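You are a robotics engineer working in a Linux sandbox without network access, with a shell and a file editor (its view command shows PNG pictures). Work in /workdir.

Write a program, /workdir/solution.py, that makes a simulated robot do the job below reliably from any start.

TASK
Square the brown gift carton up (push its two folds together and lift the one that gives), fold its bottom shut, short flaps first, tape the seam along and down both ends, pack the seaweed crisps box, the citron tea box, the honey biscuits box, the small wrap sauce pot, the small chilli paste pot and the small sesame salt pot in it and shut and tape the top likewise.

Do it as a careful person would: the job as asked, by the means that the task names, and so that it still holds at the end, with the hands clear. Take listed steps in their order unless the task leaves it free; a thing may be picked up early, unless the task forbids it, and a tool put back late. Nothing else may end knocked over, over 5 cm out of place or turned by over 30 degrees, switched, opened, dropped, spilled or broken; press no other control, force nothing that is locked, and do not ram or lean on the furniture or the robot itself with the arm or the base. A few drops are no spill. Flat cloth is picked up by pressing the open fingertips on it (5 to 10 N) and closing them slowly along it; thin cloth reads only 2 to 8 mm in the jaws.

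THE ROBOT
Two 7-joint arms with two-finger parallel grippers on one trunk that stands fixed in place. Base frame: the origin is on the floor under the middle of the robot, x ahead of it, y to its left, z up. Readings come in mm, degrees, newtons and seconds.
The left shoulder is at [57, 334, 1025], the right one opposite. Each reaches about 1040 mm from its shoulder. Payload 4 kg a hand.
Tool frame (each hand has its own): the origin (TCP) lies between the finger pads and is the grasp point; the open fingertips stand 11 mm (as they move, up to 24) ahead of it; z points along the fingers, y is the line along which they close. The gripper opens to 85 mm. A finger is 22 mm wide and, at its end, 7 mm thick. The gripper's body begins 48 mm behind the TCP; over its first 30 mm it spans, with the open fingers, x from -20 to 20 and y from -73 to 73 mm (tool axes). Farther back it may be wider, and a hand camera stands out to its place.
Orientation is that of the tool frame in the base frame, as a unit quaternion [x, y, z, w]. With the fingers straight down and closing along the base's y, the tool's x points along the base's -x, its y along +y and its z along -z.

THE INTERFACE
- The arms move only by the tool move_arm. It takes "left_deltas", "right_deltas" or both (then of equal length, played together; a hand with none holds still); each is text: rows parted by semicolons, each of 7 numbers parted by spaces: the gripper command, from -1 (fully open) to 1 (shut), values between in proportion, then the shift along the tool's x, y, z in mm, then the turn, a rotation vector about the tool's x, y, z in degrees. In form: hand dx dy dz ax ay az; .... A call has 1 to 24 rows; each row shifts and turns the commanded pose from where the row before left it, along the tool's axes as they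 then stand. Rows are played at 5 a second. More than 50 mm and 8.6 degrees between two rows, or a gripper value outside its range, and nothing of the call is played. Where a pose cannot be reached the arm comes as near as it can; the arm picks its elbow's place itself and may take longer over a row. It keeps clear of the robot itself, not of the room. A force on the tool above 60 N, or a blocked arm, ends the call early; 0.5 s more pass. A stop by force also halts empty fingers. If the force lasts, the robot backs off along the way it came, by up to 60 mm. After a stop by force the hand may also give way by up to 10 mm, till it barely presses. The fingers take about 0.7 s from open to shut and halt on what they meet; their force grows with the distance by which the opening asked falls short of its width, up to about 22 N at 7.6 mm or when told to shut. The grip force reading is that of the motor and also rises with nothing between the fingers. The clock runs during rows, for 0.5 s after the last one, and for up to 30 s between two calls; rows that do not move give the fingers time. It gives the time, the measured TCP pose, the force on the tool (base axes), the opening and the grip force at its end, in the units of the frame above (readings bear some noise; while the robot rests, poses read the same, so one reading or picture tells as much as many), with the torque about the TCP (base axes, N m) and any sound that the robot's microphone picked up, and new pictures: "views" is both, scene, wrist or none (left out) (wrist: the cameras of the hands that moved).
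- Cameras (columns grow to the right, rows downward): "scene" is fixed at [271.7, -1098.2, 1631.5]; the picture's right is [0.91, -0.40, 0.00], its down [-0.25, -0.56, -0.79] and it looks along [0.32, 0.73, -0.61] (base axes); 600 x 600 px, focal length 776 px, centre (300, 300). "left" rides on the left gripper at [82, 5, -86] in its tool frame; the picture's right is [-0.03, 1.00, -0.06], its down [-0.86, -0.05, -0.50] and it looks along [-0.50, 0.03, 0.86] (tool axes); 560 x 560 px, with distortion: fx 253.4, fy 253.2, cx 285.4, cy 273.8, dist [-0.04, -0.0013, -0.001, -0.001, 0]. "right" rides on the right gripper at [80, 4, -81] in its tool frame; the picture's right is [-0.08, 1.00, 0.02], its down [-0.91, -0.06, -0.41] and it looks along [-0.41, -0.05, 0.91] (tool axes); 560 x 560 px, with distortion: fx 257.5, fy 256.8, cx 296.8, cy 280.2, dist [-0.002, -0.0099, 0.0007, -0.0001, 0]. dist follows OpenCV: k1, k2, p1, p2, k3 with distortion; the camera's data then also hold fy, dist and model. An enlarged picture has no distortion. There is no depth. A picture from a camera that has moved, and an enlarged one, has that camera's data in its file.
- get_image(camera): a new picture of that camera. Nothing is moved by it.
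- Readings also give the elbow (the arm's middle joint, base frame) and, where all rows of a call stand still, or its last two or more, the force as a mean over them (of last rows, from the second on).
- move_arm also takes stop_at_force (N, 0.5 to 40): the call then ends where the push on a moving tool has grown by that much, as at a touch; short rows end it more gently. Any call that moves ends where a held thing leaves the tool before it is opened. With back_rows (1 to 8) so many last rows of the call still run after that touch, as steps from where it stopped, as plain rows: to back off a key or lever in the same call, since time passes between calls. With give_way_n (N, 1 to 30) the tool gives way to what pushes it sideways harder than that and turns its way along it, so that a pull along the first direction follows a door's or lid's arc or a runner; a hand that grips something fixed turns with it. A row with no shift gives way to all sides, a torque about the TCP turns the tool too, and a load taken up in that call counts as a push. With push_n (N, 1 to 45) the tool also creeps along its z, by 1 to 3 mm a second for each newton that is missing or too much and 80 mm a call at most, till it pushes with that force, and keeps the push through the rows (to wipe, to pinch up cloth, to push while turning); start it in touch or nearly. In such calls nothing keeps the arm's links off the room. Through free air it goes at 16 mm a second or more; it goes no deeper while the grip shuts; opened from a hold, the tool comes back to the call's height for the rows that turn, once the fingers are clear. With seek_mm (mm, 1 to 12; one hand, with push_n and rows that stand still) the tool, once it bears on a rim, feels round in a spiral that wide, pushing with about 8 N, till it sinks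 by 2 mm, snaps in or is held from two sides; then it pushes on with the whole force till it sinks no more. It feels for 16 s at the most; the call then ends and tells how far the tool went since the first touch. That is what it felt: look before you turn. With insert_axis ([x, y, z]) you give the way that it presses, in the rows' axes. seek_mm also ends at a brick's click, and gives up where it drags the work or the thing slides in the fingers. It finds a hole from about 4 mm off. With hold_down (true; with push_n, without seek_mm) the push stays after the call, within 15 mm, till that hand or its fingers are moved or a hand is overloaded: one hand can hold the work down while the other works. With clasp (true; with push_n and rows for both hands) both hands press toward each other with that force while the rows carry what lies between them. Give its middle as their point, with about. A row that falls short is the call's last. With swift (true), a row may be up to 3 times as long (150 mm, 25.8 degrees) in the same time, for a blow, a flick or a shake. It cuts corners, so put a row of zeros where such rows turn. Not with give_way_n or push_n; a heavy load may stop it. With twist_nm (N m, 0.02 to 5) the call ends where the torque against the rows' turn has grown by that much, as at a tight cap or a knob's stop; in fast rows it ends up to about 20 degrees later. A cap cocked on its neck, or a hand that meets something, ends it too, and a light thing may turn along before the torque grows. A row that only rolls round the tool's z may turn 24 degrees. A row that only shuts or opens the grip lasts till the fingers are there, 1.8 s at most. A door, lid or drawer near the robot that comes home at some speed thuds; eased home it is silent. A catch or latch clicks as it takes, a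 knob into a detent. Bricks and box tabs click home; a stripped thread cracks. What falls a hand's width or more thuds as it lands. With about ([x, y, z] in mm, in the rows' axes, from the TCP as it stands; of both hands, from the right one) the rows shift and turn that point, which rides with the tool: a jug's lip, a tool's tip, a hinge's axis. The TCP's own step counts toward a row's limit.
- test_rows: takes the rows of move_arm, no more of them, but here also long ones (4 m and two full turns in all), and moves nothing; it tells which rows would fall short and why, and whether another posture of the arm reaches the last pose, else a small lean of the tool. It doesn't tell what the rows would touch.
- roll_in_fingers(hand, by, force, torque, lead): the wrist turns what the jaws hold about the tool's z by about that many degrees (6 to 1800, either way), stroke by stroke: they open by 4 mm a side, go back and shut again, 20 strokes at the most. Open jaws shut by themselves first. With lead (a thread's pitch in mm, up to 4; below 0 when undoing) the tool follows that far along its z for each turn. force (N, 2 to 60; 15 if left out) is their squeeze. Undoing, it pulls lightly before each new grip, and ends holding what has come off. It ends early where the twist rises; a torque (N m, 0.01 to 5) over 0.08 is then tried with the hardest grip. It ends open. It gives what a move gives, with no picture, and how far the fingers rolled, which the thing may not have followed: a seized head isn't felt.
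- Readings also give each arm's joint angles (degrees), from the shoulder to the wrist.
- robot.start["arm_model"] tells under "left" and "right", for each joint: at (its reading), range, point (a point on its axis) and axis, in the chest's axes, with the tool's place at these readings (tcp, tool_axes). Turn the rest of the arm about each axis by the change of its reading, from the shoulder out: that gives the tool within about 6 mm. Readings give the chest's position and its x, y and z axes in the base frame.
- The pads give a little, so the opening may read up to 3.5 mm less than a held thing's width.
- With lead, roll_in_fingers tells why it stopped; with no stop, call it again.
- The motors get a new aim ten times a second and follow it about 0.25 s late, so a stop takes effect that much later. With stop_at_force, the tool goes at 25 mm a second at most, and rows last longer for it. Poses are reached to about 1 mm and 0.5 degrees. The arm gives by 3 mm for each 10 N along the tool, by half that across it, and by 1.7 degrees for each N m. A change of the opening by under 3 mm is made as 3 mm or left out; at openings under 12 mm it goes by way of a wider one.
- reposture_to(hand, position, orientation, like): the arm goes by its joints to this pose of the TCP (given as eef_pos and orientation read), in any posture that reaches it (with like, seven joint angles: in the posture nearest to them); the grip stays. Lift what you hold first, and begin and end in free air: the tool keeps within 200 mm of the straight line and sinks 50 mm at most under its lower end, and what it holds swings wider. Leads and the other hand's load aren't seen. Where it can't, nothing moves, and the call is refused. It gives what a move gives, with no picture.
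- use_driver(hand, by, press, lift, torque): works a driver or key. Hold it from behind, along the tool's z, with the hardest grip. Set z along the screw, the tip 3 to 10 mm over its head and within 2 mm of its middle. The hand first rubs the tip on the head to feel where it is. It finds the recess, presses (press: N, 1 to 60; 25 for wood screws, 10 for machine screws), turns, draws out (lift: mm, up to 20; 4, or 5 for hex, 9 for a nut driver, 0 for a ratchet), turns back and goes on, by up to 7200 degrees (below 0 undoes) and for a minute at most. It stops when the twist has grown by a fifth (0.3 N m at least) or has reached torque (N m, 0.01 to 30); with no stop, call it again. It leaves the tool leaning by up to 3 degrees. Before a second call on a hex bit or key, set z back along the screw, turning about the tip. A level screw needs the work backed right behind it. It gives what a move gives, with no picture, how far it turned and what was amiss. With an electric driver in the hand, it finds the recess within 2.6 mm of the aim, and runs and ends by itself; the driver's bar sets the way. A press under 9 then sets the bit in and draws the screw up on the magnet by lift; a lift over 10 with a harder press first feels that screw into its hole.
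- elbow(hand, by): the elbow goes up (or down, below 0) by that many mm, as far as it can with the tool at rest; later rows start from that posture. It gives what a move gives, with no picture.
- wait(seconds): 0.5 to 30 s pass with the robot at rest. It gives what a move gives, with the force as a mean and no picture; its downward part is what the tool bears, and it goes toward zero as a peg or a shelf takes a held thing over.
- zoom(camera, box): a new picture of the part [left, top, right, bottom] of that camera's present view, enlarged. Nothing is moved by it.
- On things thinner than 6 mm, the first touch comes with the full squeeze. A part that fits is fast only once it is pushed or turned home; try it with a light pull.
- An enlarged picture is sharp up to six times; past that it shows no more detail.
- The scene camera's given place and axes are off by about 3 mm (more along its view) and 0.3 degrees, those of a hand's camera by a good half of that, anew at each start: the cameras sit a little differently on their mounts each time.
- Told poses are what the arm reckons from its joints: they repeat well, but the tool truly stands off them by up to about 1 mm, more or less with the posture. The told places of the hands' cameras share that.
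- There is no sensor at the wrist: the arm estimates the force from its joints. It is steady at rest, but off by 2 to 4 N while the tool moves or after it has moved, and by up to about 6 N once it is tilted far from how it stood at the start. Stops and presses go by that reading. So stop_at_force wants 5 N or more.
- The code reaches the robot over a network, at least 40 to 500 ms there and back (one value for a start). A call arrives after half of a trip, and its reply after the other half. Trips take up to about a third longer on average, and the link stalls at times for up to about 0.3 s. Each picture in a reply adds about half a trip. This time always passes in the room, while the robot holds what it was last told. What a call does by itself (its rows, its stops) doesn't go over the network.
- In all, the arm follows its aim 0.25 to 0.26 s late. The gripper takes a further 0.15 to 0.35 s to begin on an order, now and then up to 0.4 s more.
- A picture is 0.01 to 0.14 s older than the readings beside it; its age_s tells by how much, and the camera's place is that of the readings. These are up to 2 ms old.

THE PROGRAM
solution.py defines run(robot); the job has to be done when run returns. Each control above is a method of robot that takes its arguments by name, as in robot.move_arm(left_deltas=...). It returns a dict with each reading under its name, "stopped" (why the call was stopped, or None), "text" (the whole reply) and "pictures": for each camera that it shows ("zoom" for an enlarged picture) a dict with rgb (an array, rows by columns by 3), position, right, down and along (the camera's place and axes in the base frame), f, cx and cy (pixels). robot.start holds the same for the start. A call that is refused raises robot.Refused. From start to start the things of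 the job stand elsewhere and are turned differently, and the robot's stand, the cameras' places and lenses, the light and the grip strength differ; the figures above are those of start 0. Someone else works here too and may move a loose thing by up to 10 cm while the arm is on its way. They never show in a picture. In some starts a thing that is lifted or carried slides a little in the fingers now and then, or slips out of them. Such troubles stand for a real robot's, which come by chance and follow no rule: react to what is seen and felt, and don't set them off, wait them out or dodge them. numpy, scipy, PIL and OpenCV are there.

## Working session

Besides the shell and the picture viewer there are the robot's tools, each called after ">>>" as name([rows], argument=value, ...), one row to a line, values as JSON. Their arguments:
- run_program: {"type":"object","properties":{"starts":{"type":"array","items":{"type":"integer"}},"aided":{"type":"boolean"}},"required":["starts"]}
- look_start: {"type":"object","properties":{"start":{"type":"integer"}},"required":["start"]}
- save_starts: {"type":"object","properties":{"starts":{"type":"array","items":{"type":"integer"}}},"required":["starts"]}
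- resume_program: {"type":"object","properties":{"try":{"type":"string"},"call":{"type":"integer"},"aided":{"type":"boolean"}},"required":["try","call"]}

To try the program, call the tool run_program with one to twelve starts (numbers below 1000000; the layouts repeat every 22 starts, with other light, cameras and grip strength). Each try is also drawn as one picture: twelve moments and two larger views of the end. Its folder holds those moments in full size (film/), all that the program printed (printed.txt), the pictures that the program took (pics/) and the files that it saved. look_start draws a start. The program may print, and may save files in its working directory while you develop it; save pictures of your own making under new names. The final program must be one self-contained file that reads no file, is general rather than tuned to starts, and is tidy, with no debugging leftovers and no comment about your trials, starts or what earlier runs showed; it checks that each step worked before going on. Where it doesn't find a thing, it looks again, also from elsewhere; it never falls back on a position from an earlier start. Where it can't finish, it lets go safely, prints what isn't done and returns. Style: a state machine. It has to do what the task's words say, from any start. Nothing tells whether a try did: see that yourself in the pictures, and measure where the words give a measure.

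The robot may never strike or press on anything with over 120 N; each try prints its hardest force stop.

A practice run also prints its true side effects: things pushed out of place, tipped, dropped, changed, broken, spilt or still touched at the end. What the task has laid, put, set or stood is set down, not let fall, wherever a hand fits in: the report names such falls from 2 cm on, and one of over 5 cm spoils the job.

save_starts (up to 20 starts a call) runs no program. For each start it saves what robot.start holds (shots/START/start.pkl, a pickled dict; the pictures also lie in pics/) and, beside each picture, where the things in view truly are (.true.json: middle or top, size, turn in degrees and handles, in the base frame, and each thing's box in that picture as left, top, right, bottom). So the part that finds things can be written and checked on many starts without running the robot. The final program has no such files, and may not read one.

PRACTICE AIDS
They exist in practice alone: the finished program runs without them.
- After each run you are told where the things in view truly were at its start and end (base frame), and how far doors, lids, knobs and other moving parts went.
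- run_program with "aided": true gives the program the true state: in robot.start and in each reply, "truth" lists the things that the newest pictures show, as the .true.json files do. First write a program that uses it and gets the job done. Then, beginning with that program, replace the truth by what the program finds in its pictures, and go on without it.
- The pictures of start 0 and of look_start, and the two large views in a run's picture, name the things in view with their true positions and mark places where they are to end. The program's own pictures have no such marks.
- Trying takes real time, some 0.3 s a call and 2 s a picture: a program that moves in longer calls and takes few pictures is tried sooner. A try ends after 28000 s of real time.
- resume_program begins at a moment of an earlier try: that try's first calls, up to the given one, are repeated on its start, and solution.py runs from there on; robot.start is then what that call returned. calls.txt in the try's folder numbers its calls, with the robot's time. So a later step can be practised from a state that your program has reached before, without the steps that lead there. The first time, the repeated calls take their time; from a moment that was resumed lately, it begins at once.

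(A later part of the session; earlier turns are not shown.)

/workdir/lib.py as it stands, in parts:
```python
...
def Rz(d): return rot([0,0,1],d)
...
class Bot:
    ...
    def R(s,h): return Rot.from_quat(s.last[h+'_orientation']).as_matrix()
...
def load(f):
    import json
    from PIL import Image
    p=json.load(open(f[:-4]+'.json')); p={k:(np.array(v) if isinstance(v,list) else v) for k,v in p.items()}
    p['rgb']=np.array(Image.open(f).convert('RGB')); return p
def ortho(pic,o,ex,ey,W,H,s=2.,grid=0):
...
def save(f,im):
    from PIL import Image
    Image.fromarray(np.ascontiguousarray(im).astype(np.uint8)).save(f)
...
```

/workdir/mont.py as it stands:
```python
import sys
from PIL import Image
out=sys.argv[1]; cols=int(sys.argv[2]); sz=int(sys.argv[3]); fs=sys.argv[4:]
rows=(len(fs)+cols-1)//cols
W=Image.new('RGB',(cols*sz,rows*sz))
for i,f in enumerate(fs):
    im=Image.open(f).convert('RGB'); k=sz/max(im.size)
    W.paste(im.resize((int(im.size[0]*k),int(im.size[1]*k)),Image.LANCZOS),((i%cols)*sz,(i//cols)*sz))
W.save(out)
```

>>> run_program(starts=[3,13,14,19], aided=true)

```text
start 3: the program ran to its end; ended at 23 s after 15 calls; force stops 0; side effects: none; picture: runs/027_start3/film.png
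truly, at the start (base frame, mm): brown gift carton middle [630.0, -364.0, 735.0], turned -102.0 degrees; seaweed crisps box middle [736.0, -89.0, 755.0], turned -132.0 degrees; brown gift carton inside top [591.0, -356.0, 817.0], turned -102.0 degrees; citron tea box middle [691.0, -151.0, 755.0], turned 145.0 degrees; honey biscuits box middle [761.0, -7.0, 755.0], turned -25.0 degrees; small wrap sauce pot middle [692.0, 34.0, 755.0], turned -154.0 degrees; small chilli paste pot middle [629.0, -97.0, 755.0], turned 115.0 degrees; small sesame salt pot middle [650.0, -27.0, 755.0], turned 130.0 degrees; brown gift carton left bottom flap middle [555.0, -323.0, 742.0], turned to 0.0 degrees (shut 90.0, open 0.0); brown gift carton front bottom flap middle [546.0, -346.0, 735.0], turned to 0.0 degrees (shut 90.0, open 0.0); goods tray middle [699.0, -55.0, 739.0], turned 148.0 degrees; brown gift carton left wall middle [635.0, -340.0, 742.0], turned to 2.0 degrees (shut 90.0, open 0.0); brown gift carton back bottom flap middle [513.0, -503.0, 744.0], turned to 0.0 degrees (shut 90.0, open 0.0); brown gift carton back wall middle [598.0, -521.0, 744.0], turned to 178.0 degrees (shut 90.0, open 0.0); brown gift carton left top flap middle [716.0, -356.0, 742.0], turned to 0.0 degrees (shut 90.0, open 0.0); brown gift carton front top flap middle [715.0, -382.0, 735.0], turned to 0.0 degrees (shut 90.0, open 0.0)
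truly, at the end (base frame, mm): brown gift carton middle [630.0, -364.0, 735.0], turned -102.0 degrees; seaweed crisps box middle [736.0, -89.0, 755.0], turned -132.0 degrees; brown gift carton inside top [591.0, -356.0, 817.0], turned -102.0 degrees; citron tea box middle [691.0, -151.0, 755.0], turned 145.0 degrees; honey biscuits box middle [761.0, -7.0, 755.0], turned -25.0 degrees; small wrap sauce pot middle [692.0, 34.0, 755.0], turned -154.0 degrees; small chilli paste pot middle [629.0, -97.0, 755.0], turned 115.0 degrees; small sesame salt pot middle [650.0, -27.0, 755.0], turned 130.0 degrees; brown gift carton left bottom flap middle [555.0, -323.0, 742.0], turned to 0.0 degrees (shut 90.0, open 0.0); brown gift carton front bottom flap middle [546.0, -346.0, 735.0], turned to 0.0 degrees (shut 90.0, open 0.0); brown gift carton left wall middle [635.0, -340.0, 742.0], turned to 2.0 degrees (shut 90.0, open 0.0); brown gift carton left top flap middle [716.0, -356.0, 742.0], turned to 0.0 degrees (shut 90.0, open 0.0); brown gift carton front top flap middle [715.0, -382.0, 735.0], turned to 0.0 degrees (shut 90.0, open 0.0); brown gift carton back bottom flap middle [513.0, -503.0, 744.0], turned to 0.0 degrees (shut 90.0, open 0.0); brown gift carton back wall middle [598.0, -521.0, 744.0], turned to 178.0 degrees (shut 90.0, open 0.0); goods tray middle [699.0, -55.0, 739.0], turned 148.0 degrees
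truly, parts that move: brown gift carton left bottom flap turns from 90 (shut) to 0 (open) degrees: 0 at the start, 0 to 0 on the way, 0 at the end; brown gift carton front bottom flap turns from 90 (shut) to 0 (open) degrees: 0 at the start, 0 to 0 on the way, 0 at the end; brown gift carton left wall turns from 90 (shut) to 0 (open) degrees: 2 at the start, 2 to 2 on the way, 2 at the end; brown gift carton back bottom flap turns from 90 (shut) to 0 (open) degrees: 0 at the start, 0 to 0 on the way, 0 at the end; brown gift carton back wall turns from 90 (shut) to 0 (open) degrees: 178 at the start, 178 to 178 on the way, 178 at the end; brown gift carton left top flap turns from 90 (shut) to 0 (open) degrees: 0 at the start, 0 to 0 on the way, 0 at the end; brown gift carton front top flap turns from 90 (shut) to 0 (open) degrees: 0 at the start, 0 to 0 on the way, 0 at the end; brown gift carton back top flap turns from 90 (shut) to 0 (open) degrees: 0 at the start, 0 to 0 on the way, 0 at the end
ze': [198.0, 148.0], 'yaw': -102.0}, {'name': 'citron tea box', 'centre': [691.0, -151.0, 755.0], 'size': [72.0, 46.0, 36.0], 'yaw': 145.0, 'tilt': 0, 'foot_top_z': [737.0, 773.0]}, {'name': 'honey biscuits box', 'centre': [761.0, -7.0, 755.0], 'size': [72.0, 46.0, 36.0], 'yaw': -25.0, 'tilt': 0, 'foot_top_z': [737.0, 773.0]}, {'name': 'small wrap sauce pot', 'centre': [692.0, 34.0, 755.0], 'size': [54.0, 54.0, 36.0], 'yaw': -154.0, 'tilt': 0, 'foot_top_z': [737.0, 773.0]}, {'name': 'small chilli paste pot', 'centre': [629.0, -97.0, 755.0], 'size': [54.0, 54.0, 36.0], 'yaw': 115.0, 'tilt': 0, 'foot_top_z': [737.0, 773.0]}, {'name': 'small sesame salt pot', 'centre': [650.0, -27.0, 755.0], 'size': [54.0, 54.0, 36.0], 'yaw': 130.0, 'tilt': 0, 'foot_top_z': [737.0, 773.0]}, {'name':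 'brown gift carton left bottom flap', 'centre': [555.0, -323.0, 742.0], 'handles': [[518.0, -341.0, 742.0]], 'moves': 'turns', 'axis': [-0.2, -0.98, 0.03], 'pivot': [595.0, -331.0, 742.0], 'now': 0.0, 'shut_open': [90.0, 0.0]}, {'name': 'brown gift carton front bottom flap', 'centre': [546.0, -346.0, 735.0], 'handles': [[521.0, -307.0, 735.0]], 'moves': 'turns', 'axis': [0.2, 0.98, 0.0], 'pivot': [586.0, -355.0, 735.0], 'now': 0.0, 'shut_open': [90.0, 0.0]}, {'name': 'brown gift carton left wall', 'centre': [635.0, -340.0, 742.0], 'moves': 'turns', 'axis': [-0.98, 0.2, 0.0], 'pivot': [619.0, -418.0, 743.0], 'now': 2.0, 'shut_open': [90.0, 0.0]}, {'name': 'brown gift carton left top flap', 'centre': [716.0, -356.0, 742.0], 'handles': [[748.0, -363.0, 742.0]], 'moves': 'turns', 'axis': [0.2, 0.98, -0.03], 'pivot': [676.0, -348.0, 742.0], 'now': 0.0, 'shut_open': [90.0, 0.0]}, {'name': 'brown gift carton front top flap', 'centre': [715.0, -382.0, 735.0], 'handles': [[746.0, -388.0, 735.0]], 'moves': 'turns', 'axis': [-0.2, -0.98, 0.0], 'pivot': [675.0, -373.0, 735.0], 'now': 0.0, 'shut_open': [90.0, 0.0]}, {'name': 'brown gift carton back bottom flap', 'centre': [513.0, -503.0, 744.0], 'handles': [[475.0, -530.0, 744.0]], 'moves': 'turns', 'axis': [-0.2, -0.98, 0.0], 'pivot': [553.0, -511.0, 744.0], 'now': 0.0, 'shut_open': [90.0, 0.0]}, {'name': 'brown gift carton back wall', 'centre': [598.0, -521.0, 744.0], 'moves': 'turns', 'axis': [-0.98, 0.2, 0.0], 'pivot': [576.0, -623.0, 742.0], 'now': 178.0, 'shut_open': [90.0, 0.0]}, {'name': 'goods tray', 'centre': [699.0, -55.0, 739.0], 'size': [180.0, 250.0, 12.0], 'yaw': 148.0, 'tilt': 0, 'foot_top_z': [733.0, 745.0]}], 'pictures': {}}

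start 13: the program crashed; ended at 8 s after 4 calls; force stops 0; side effects: none; picture: runs/027_start13/film.png
truly, at the start (base frame, mm): brown gift carton middle [646.0, -16.0, 739.0], turned -79.0 degrees; seaweed crisps box middle [583.0, 181.0, 759.0], turned 112.0 degrees; brown gift carton inside top [607.0, -24.0, 820.0], turned -79.0 degrees; citron tea box middle [748.0, 171.0, 759.0], turned -89.0 degrees; honey biscuits box middle [648.0, 179.0, 759.0], turned 108.0 degrees; small wrap sauce pot middle [592.0, 265.0, 759.0], turned 16.0 degrees; small chilli paste pot middle [762.0, 264.0, 759.0], turned 179.0 degrees; small sesame salt pot middle [686.0, 263.0, 759.0], turned -40.0 degrees; brown gift carton left bottom flap middle [560.0, -7.0, 745.0], turned to 0.0 degrees (shut 90.0, open 0.0); brown gift carton front bottom flap middle [561.0, -33.0, 739.0], turned to 0.0 degrees (shut 90.0, open 0.0); goods tray middle [671.0, 217.0, 743.0], turned 84.0 degrees; brown gift carton back bottom flap middle [592.0, -189.0, 748.0], turned to 0.0 degrees (shut 90.0, open 0.0); brown gift carton left wall middle [641.0, 9.0, 745.0], turned to 2.0 degrees (shut 90.0, open 0.0); brown gift carton right bottom flap middle [600.0, -213.0, 741.0], turned to -0.0 degrees (shut 90.0, open 0.0); brown gift carton back wall middle [676.0, -173.0, 748.0], turned to 178.0 degrees (shut 90.0, open 0.0); brown gift carton right wall middle [681.0, -198.0, 741.0], turned to 2.0 degrees (shut 90.0, open 0.0)
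truly, at the end (base frame, mm): brown gift carton middle [646.0, -16.0, 739.0], turned -79.0 degrees; seaweed crisps box middle [583.0, 181.0, 759.0], turned 112.0 degrees; brown gift carton inside top [607.0, -24.0, 820.0], turned -79.0 degrees; citron tea box middle [748.0, 171.0, 759.0], turned -89.0 degrees; honey biscuits box middle [648.0, 179.0, 759.0], turned 108.0 degrees; small wrap sauce pot middle [592.0, 265.0, 759.0], turned 16.0 degrees; small chilli paste pot middle [762.0, 264.0, 759.0], turned 179.0 degrees; small sesame salt pot middle [686.0, 263.0, 759.0], turned -40.0 degrees; goods tray middle [671.0, 217.0, 743.0], turned 84.0 degrees; brown gift carton left bottom flap middle [560.0, -7.0, 745.0], turned to 0.0 degrees (shut 90.0, open 0.0); brown gift carton front bottom flap middle [561.0, -33.0, 739.0], turned to 0.0 degrees (shut 90.0, open 0.0); brown gift carton back bottom flap middle [592.0, -189.0, 748.0], turned to 0.0 degrees (shut 90.0, open 0.0); brown gift carton left wall middle [641.0, 9.0, 745.0], turned to 2.0 degrees (shut 90.0, open 0.0); brown gift carton right bottom flap middle [600.0, -213.0, 741.0], turned to -0.0 degrees (shut 90.0, open 0.0); brown gift carton back wall middle [676.0, -173.0, 748.0], turned to 178.0 degrees (shut 90.0, open 0.0); brown gift carton left top flap middle [722.0, 25.0, 745.0], turned to 0.0 degrees (shut 90.0, open 0.0)
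truly, parts that move: brown gift carton left bottom flap turns from 90 (shut) to 0 (open) degrees: 0 at the start, 0 to 0 on the way, 0 at the end; brown gift carton front bottom flap turns from 90 (shut) to 0 (open) degrees: 0 at the start, 0 to 0 on the way, 0 at the end; brown gift carton back bottom flap turns from 90 (shut) to 0 (open) degrees: 0 at the start, 0 to 0 on the way, 0 at the end; brown gift carton left wall turns from 90 (shut) to 0 (open) degrees: 2 at the start, 2 to 2 on the way, 2 at the end; brown gift carton right bottom flap turns from 90 (shut) to 0 (open) degrees: -0 at the start, -0 to -0 on the way, -0 at the end; brown gift carton back wall turns from 90 (shut) to 0 (open) degrees: 178 at the start, 178 to 178 on the way, 178 at the end; brown gift carton right wall turns from 90 (shut) to 0 (open) degrees: 2 at the start, 2 to 2 on the way, 2 at the end; brown gift carton left top flap turns from 90 (shut) to 0 (open) degrees: 0 at the start, 0 to 0 on the way, 0 at the end
plan left [-25.  13. -48. 104.  24.  42. -28.] 31
plan left [ 20.  26. -33.  85.  34.  53. -46.] 30
REFUSED it found no way there; nothing moved
Traceback (most recent call last):
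  File "solution.py", line 9, in run
    ready(b,h,[(p,R),(p,R)]); pics.append(b.img(h)); pics.append(b.zoom(h,[0,0,560,560]))
    ~~~~~^^^^^^^^^^^^^^^^^^^
  File "/workdir/lib.py", line 173, in ready
    try: b.repo(h,*poses[0],like=q)
         ~~~~~~^^^^^^^^^^^^^^^^^^^^
  File "/workdir/lib.py", line 68, in repo
    r=s.take(s.r.reposture_to(**a)); s.cmd[h]=(np.array(p,float),R)
             ~~~~~~~~~~~~~~~~^^^^^
Refused: it found no way there; nothing moved

start 14: the program ran to its end; ended at 22 s after 15 calls; force stops 0; side effects: none; picture: runs/027_start14/film.png
truly, at the start (base frame, mm): brown gift carton middle [681.0, -175.0, 733.0], turned -86.0 degrees; seaweed crisps box middle [611.0, 87.0, 753.0], turned -14.0 degrees; brown gift carton inside top [642.0, -177.0, 814.0], turned -86.0 degrees; citron tea box middle [665.0, 224.0, 753.0], turned -102.0 degrees; honey biscuits box middle [648.0, 145.0, 753.0], turned -5.0 degrees; small wrap sauce pot middle [729.0, 109.0, 753.0], turned 18.0 degrees; small chilli paste pot middle [746.0, 195.0, 753.0], turned 172.0 degrees; small sesame salt pot middle [692.0, 34.0, 753.0], turned -120.0 degrees; brown gift carton left bottom flap middle [597.0, -155.0, 739.0], turned to 0.0 degrees (shut 90.0, open 0.0); brown gift carton front bottom flap middle [595.0, -180.0, 733.0], turned to 0.0 degrees (shut 90.0, open 0.0); brown gift carton back bottom flap middle [605.0, -340.0, 742.0], turned to 0.0 degrees (shut 90.0, open 0.0); brown gift carton left wall middle [680.0, -150.0, 739.0], turned to 2.0 degrees (shut 90.0, open 0.0); brown gift carton right bottom flap middle [611.0, -365.0, 735.0], turned to -0.0 degrees (shut 90.0, open 0.0); brown gift carton back wall middle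 [692.0, -334.0, 742.0], turned to 178.0 degrees (shut 90.0, open 0.0); brown gift carton right wall middle [693.0, -360.0, 735.0], turned to 2.0 degrees (shut 90.0, open 0.0); brown gift carton left top flap middle [762.0, -144.0, 739.0], turned to 0.0 degrees (shut 90.0, open 0.0)
truly, at the end (base frame, mm): brown gift carton middle [681.0, -175.0, 733.0], turned -86.0 degrees; seaweed crisps box middle [611.0, 87.0, 753.0], turned -14.0 degrees; brown gift carton inside top [642.0, -177.0, 814.0], turned -86.0 degrees; citron tea box middle [665.0, 224.0, 753.0], turned -102.0 degrees; honey biscuits box middle [648.0, 145.0, 753.0], turned -5.0 degrees; small wrap sauce pot middle [729.0, 109.0, 753.0], turned 18.0 degrees; small chilli paste pot middle [746.0, 195.0, 753.0], turned 172.0 degrees; small sesame salt pot middle [692.0, 34.0, 753.0], turned -120.0 degrees; brown gift carton back bottom flap middle [605.0, -340.0, 742.0], turned to 0.0 degrees (shut 90.0, open 0.0); brown gift carton right bottom flap middle [611.0, -365.0, 735.0], turned to -0.0 degrees (shut 90.0, open 0.0); brown gift carton front bottom flap middle [595.0, -180.0, 733.0], turned to 0.0 degrees (shut 90.0, open 0.0); brown gift carton left bottom flap middle [597.0, -155.0, 739.0], turned to 0.0 degrees (shut 90.0, open 0.0); brown gift carton back wall middle [692.0, -334.0, 742.0], turned to 178.0 degrees (shut 90.0, open 0.0); brown gift carton right wall middle [693.0, -360.0, 735.0], turned to 2.0 degrees (shut 90.0, open 0.0); brown gift carton left wall middle [680.0, -150.0, 739.0], turned to 2.0 degrees (shut 90.0, open 0.0); goods tray middle [677.0, 141.0, 737.0], turned -22.0 degrees
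truly, parts that move: brown gift carton left bottom flap turns from 90 (shut) to 0 (open) degrees: 0 at the start, 0 to 0 on the way, 0 at the end; brown gift carton front bottom flap turns from 90 (shut) to 0 (open) degrees: 0 at the start, 0 to 0 on the way, 0 at the end; brown gift carton back bottom flap turns from 90 (shut) to 0 (open) degrees: 0 at the start, 0 to 0 on the way, 0 at the end; brown gift carton left wall turns from 90 (shut) to 0 (open) degrees: 2 at the start, 2 to 2 on the way, 2 at the end; brown gift carton right bottom flap turns from 90 (shut) to 0 (open) degrees: -0 at the start, -0 to -0 on the way, -0 at the end; brown gift carton back wall turns from 90 (shut) to 0 (open) degrees: 178 at the start, 178 to 178 on the way, 178 at the end; brown gift carton right wall turns from 90 (shut) to 0 (open) degrees: 2 at the start, 2 to 2 on the way, 2 at the end; brown gift carton left top flap turns from 90 (shut) to 0 (open) degrees: 0 at the start, 0 to 0 on the way, 0 at the end
, 'top': [642.0, -177.0, 814.0], 'size': [198.0, 148.0], 'yaw': -86.0}, {'name': 'citron tea box', 'centre': [665.0, 224.0, 753.0], 'size': [72.0, 46.0, 36.0], 'yaw': -102.0, 'tilt': 0, 'foot_top_z': [735.0, 771.0]}, {'name': 'honey biscuits box', 'centre': [648.0, 145.0, 753.0], 'size': [72.0, 46.0, 36.0], 'yaw': -5.0, 'tilt': 0, 'foot_top_z': [735.0, 771.0]}, {'name': 'small wrap sauce pot', 'centre': [729.0, 109.0, 753.0], 'size': [54.0, 54.0, 36.0], 'yaw': 18.0, 'tilt': 0, 'foot_top_z': [735.0, 771.0]}, {'name': 'small chilli paste pot', 'centre': [746.0, 195.0, 753.0], 'size': [54.0, 54.0, 36.0], 'yaw': 172.0, 'tilt': 0, 'foot_top_z': [735.0, 771.0]}, {'name': 'small sesame salt pot', 'centre': [692.0, 34.0, 753.0], 'size': [54.0, 54.0, 36.0], 'yaw': -120.0, 'tilt':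 0, 'foot_top_z': [735.0, 771.0]}, {'name': 'brown gift carton back bottom flap', 'centre': [605.0, -340.0, 742.0], 'handles': [[576.0, -376.0, 742.0]], 'moves': 'turns', 'axis': [0.07, -1.0, 0.0], 'pivot': [646.0, -337.0, 742.0], 'now': 0.0, 'shut_open': [90.0, 0.0]}, {'name': 'brown gift carton right bottom flap', 'centre': [611.0, -365.0, 735.0], 'handles': [[577.0, -341.0, 735.0]], 'moves': 'turns', 'axis': [-0.07, 1.0, -0.03], 'pivot': [652.0, -362.0, 735.0], 'now': -0.0, 'shut_open': [90.0, 0.0]}, {'name': 'brown gift carton front bottom flap', 'centre': [595.0, -180.0, 733.0], 'handles': [[561.0, -149.0, 733.0]], 'moves': 'turns', 'axis': [-0.07, 1.0, 0.0], 'pivot': [636.0, -178.0, 733.0], 'now': 0.0, 'shut_open': [90.0, 0.0]}, {'name': 'brown gift carton left bottom flap', 'centre': [597.0, -155.0, 739.0], 'handles': [[567.0, -183.0, 740.0]], 'moves': 'turns', 'axis': [0.07, -1.0, 0.03], 'pivot': [638.0, -152.0, 739.0], 'now': 0.0, 'shut_open': [90.0, 0.0]}, {'name': 'brown gift carton back wall', 'centre': [692.0, -334.0, 742.0], 'moves': 'turns', 'axis': [-1.0, -0.07, 0.0], 'pivot': [698.0, -439.0, 740.0], 'now': 178.0, 'shut_open': [90.0, 0.0]}, {'name': 'brown gift carton right wall', 'centre': [693.0, -360.0, 735.0], 'moves': 'turns', 'axis': [-1.0, -0.07, 0.0], 'pivot': [688.0, -280.0, 734.0], 'now': 2.0, 'shut_open': [90.0, 0.0]}, {'name': 'brown gift carton left wall', 'centre': [680.0, -150.0, 739.0], 'moves': 'turns', 'axis': [-1.0, -0.07, 0.0], 'pivot': [685.0, -230.0, 740.0], 'now': 2.0, 'shut_open': [90.0, 0.0]}, {'name': 'goods tray', 'centre': [677.0, 141.0, 737.0], 'size': [180.0, 250.0, 12.0], 'yaw': -22.0, 'tilt': 0, 'foot_top_z': [731.0, 743.0]}], 'pictures': {}}

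start 19: the program ran to its end; ended at 21 s after 15 calls; force stops 0; side effects: none; picture: runs/027_start19/film.png
truly, at the start (base frame, mm): brown gift carton middle [670.0, -205.0, 732.0], turned -111.0 degrees; seaweed crisps box middle [623.0, 172.0, 752.0], turned 11.0 degrees; brown gift carton inside top [633.0, -190.0, 814.0], turned -111.0 degrees; citron tea box middle [643.0, 3.0, 752.0], turned -6.0 degrees; honey biscuits box middle [629.0, 98.0, 752.0], turned 166.0 degrees; small wrap sauce pot middle [702.0, 169.0, 752.0], turned -91.0 degrees; small chilli paste pot middle [706.0, 86.0, 752.0], turned -53.0 degrees; small sesame salt pot middle [735.0, 21.0, 752.0], turned 173.0 degrees; brown gift carton front bottom flap middle [590.0, -174.0, 732.0], turned to 0.0 degrees (shut 90.0, open 0.0); brown gift carton left bottom flap middle [602.0, -152.0, 739.0], turned to 0.0 degrees (shut 90.0, open 0.0); brown gift carton back bottom flap middle [532.0, -323.0, 742.0], turned to 0.0 degrees (shut 90.0, open 0.0); brown gift carton right bottom flap middle [527.0, -348.0, 735.0], turned to -0.0 degrees (shut 90.0, open 0.0); brown gift carton left wall middle [679.0, -181.0, 739.0], turned to 2.0 degrees (shut 90.0, open 0.0); brown gift carton back wall middle [613.0, -354.0, 742.0], turned to 178.0 degrees (shut 90.0, open 0.0); brown gift carton left top flap middle [756.0, -211.0, 739.0], turned to 0.0 degrees (shut 90.0, open 0.0); brown gift carton front top flap middle [751.0, -236.0, 732.0], turned to 0.0 degrees (shut 90.0, open 0.0)
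truly, at the end (base frame, mm): brown gift carton middle [670.0, -205.0, 732.0], turned -111.0 degrees; seaweed crisps box middle [623.0, 172.0, 752.0], turned 11.0 degrees; brown gift carton inside top [633.0, -190.0, 814.0], turned -111.0 degrees; citron tea box middle [643.0, 3.0, 752.0], turned -6.0 degrees; honey biscuits box middle [629.0, 98.0, 752.0], turned 166.0 degrees; small wrap sauce pot middle [702.0, 169.0, 752.0], turned -91.0 degrees; small chilli paste pot middle [706.0, 86.0, 752.0], turned -53.0 degrees; small sesame salt pot middle [735.0, 21.0, 752.0], turned 173.0 degrees; brown gift carton back bottom flap middle [532.0, -323.0, 742.0], turned to 0.0 degrees (shut 90.0, open 0.0); brown gift carton back wall middle [613.0, -354.0, 742.0], turned to 178.0 degrees (shut 90.0, open 0.0); brown gift carton front bottom flap middle [590.0, -174.0, 732.0], turned to 0.0 degrees (shut 90.0, open 0.0); brown gift carton left bottom flap middle [602.0, -152.0, 739.0], turned to 0.0 degrees (shut 90.0, open 0.0); brown gift carton left wall middle [679.0, -181.0, 739.0], turned to 2.0 degrees (shut 90.0, open 0.0); brown gift carton back top flap middle [693.0, -385.0, 742.0], turned to 0.0 degrees (shut 90.0, open 0.0); brown gift carton front top flap middle [751.0, -236.0, 732.0], turned to 0.0 degrees (shut 90.0, open 0.0); goods tray middle [664.0, 96.0, 736.0], turned 7.0 degrees
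truly, parts that move: brown gift carton front bottom flap turns from 90 (shut) to 0 (open) degrees: 0 at the start, 0 to 0 on the way, 0 at the end; brown gift carton left bottom flap turns from 90 (shut) to 0 (open) degrees: 0 at the start, 0 to 0 on the way, 0 at the end; brown gift carton back bottom flap turns from 90 (shut) to 0 (open) degrees: 0 at the start, 0 to 0 on the way, 0 at the end; brown gift carton right bottom flap turns from 90 (shut) to 0 (open) degrees: -0 at the start, -0 to -0 on the way, -0 at the end; brown gift carton left wall turns from 90 (shut) to 0 (open) degrees: 2 at the start, 2 to 2 on the way, 2 at the end; brown gift carton back wall turns from 90 (shut) to 0 (open) degrees: 178 at the start, 178 to 178 on the way, 178 at the end; brown gift carton left top flap turns from 90 (shut) to 0 (open) degrees: 0 at the start, 0 to 0 on the way, 0 at the end; brown gift carton front top flap turns from 90 (shut) to 0 (open) degrees: 0 at the start, 0 to 0 on the way, 0 at the end
 'size': [198.0, 148.0], 'yaw': -111.0}, {'name': 'citron tea box', 'centre': [643.0, 3.0, 752.0], 'size': [72.0, 46.0, 36.0], 'yaw': -6.0, 'tilt': 0, 'foot_top_z': [734.0, 770.0]}, {'name': 'honey biscuits box', 'centre': [629.0, 98.0, 752.0], 'size': [72.0, 46.0, 36.0], 'yaw': 166.0, 'tilt': 0, 'foot_top_z': [734.0, 770.0]}, {'name': 'small wrap sauce pot', 'centre': [702.0, 169.0, 752.0], 'size': [54.0, 54.0, 36.0], 'yaw': -91.0, 'tilt': 0, 'foot_top_z': [734.0, 770.0]}, {'name': 'small chilli paste pot', 'centre': [706.0, 86.0, 752.0], 'size': [54.0, 54.0, 36.0], 'yaw': -53.0, 'tilt': 0, 'foot_top_z': [734.0, 770.0]}, {'name': 'small sesame salt pot', 'centre': [735.0, 21.0, 752.0], 'size': [54.0, 54.0, 36.0], 'yaw': 173.0, 'tilt': 0, 'foot_top_z': [734.0, 770.0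]}, {'name': 'brown gift carton back bottom flap', 'centre': [532.0, -323.0, 742.0], 'handles': [[490.0, -343.0, 742.0]], 'moves': 'turns', 'axis': [-0.36, -0.93, 0.0], 'pivot': [570.0, -337.0, 742.0], 'now': 0.0, 'shut_open': [90.0, 0.0]}, {'name': 'brown gift carton back wall', 'centre': [613.0, -354.0, 742.0], 'moves': 'turns', 'axis': [-0.93, 0.36, 0.0], 'pivot': [575.0, -452.0, 740.0], 'now': 178.0, 'shut_open': [90.0, 0.0]}, {'name': 'brown gift carton front bottom flap', 'centre': [590.0, -174.0, 732.0], 'handles': [[572.0, -130.0, 732.0]], 'moves': 'turns', 'axis': [0.36, 0.93, 0.0], 'pivot': [628.0, -188.0, 732.0], 'now': 0.0, 'shut_open': [90.0, 0.0]}, {'name': 'brown gift carton left bottom flap', 'centre': [602.0, -152.0, 739.0], 'handles': [[563.0, -164.0, 740.0]], 'moves': 'turns', 'axis': [-0.36, -0.93, 0.03], 'pivot': [640.0, -166.0, 739.0], 'now': 0.0, 'shut_open': [90.0, 0.0]}, {'name': 'brown gift carton left wall', 'centre': [679.0, -181.0, 739.0], 'moves': 'turns', 'axis': [-0.93, 0.36, 0.0], 'pivot': [651.0, -256.0, 740.0], 'now': 2.0, 'shut_open': [90.0, 0.0]}, {'name': 'brown gift carton back top flap', 'centre': [693.0, -385.0, 742.0], 'handles': [[724.0, -396.0, 742.0]], 'moves': 'turns', 'axis': [0.36, 0.93, 0.0], 'pivot': [655.0, -370.0, 742.0], 'now': 0.0, 'shut_open': [90.0, 0.0]}, {'name': 'brown gift carton front top flap', 'centre': [751.0, -236.0, 732.0], 'handles': [[781.0, -247.0, 732.0]], 'moves': 'turns', 'axis': [-0.36, -0.93, 0.0], 'pivot': [713.0, -221.0, 732.0], 'now': 0.0, 'shut_open': [90.0, 0.0]}, {'name': 'goods tray', 'centre': [664.0, 96.0, 736.0], 'size': [180.0, 250.0, 12.0], 'yaw': 7.0, 'tilt': 0, 'foot_top_z': [730.0, 742.0]}], 'pictures': {}}
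```

```bash
cd /workdir; python3 mont.py v/a.png 4 450 $(for d in $(ls -d runs/* | tail -4); do ls $d/pics/*zoom.png; done)
```

```text
(no output)
```

View /workdir/v/a.png

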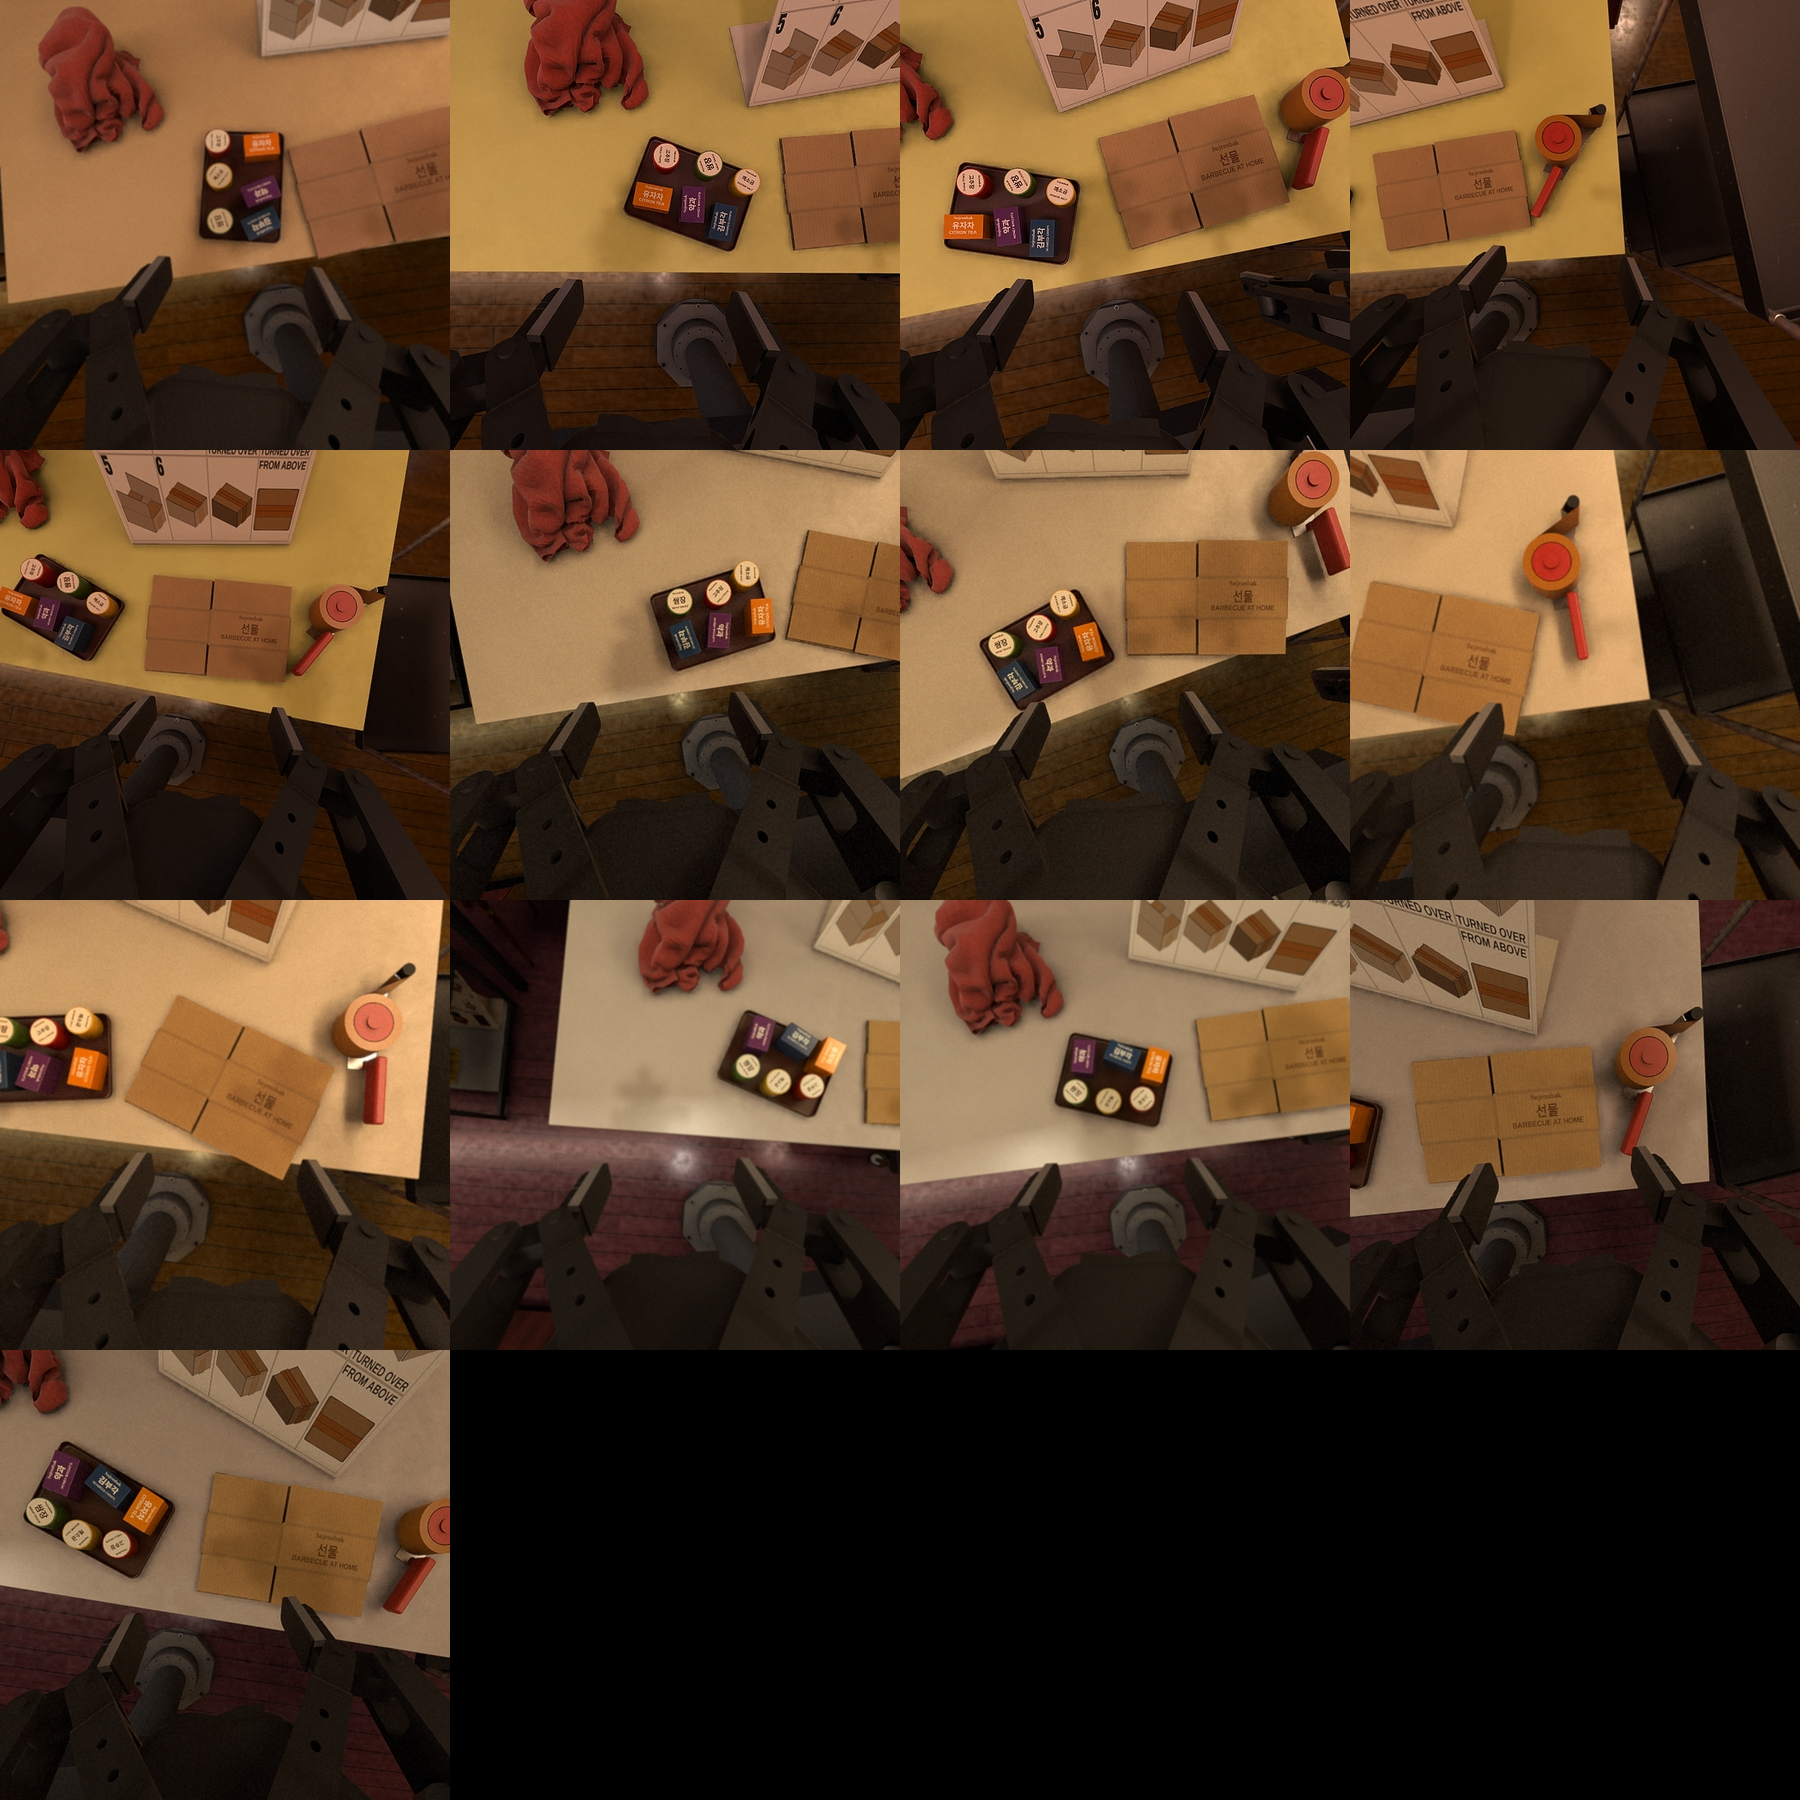

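```bash
cd /workdir; grep -a "'text'" runs/027_start3/printed.txt | sed "s/'truth'.*//" | cut -c1-1500; python3 - <<'E'
from lib import *
pics,T=pickle.load(open('runs/027_start14/survey.pkl','rb'))
print(T.keys()); G=T['red tape gun']; print(G)
C=T['carton']; u=Rz(C['yaw'])@[1,0,0]; v=np.cross(Z,u); c=np.array(C['centre']); c[2]=741
a=ortho(pics[7],c+80*u,u,v,420,300,2,20)
g=np.array(G['centre']); R=Rz(G['yaw'])
b=ortho(pics[5],g+15*Z,R[:,0],R[:,1],380,300,2,20)
d=ortho(pics[7],[900,-300,731],[0,-1,0],[1,0,0],800,300,2,50)
save('v/a.png',np.vstack([np.hstack([a,b]),d]))
E
```

```text
{'stopped': None, 'text': 'right hand would fall short: row 3 (row 3: joint 7 at its end (1 is at the shoulder); short by 114.0 mm and 57.0 degrees; another posture of the arm reaches the last pose)', 'right hand would fall short': 'row 3 (row 3: joint 7 at its end (1 is at the shoulder); short by 114.0 mm and 57.0 degrees; another posture of the arm reaches the last pose)', 
{'stopped': None, 'text': 'every row is in reach', 'every row is in reach': '', 
dict_keys(['carton', 'seaweed crisps box', 'carton inside', 'citron tea box', 'honey biscuits box', 'small wrap sauce pot', 'small chilli paste pot', 'small sesame salt pot', 'carton left bottom flap', 'carton front bottom flap', 'carton back bottom flap', 'carton left wall', 'carton right bottom flap', 'carton back wall', 'carton right wall', 'carton left top flap', 'goods tray', 'red tape gun', 'carton right top flap', 'carton back top flap'])
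{'name': 'red tape gun', 'centre': [735.0, -527.0, 760.0], 'size': [307.0, 125.0, 58.0], 'yaw': -32.0, 'tilt': 0, 'foot_top_z': [731.0, 789.0], 'handles': [[647.0, -492.0, 760.0]]}
```

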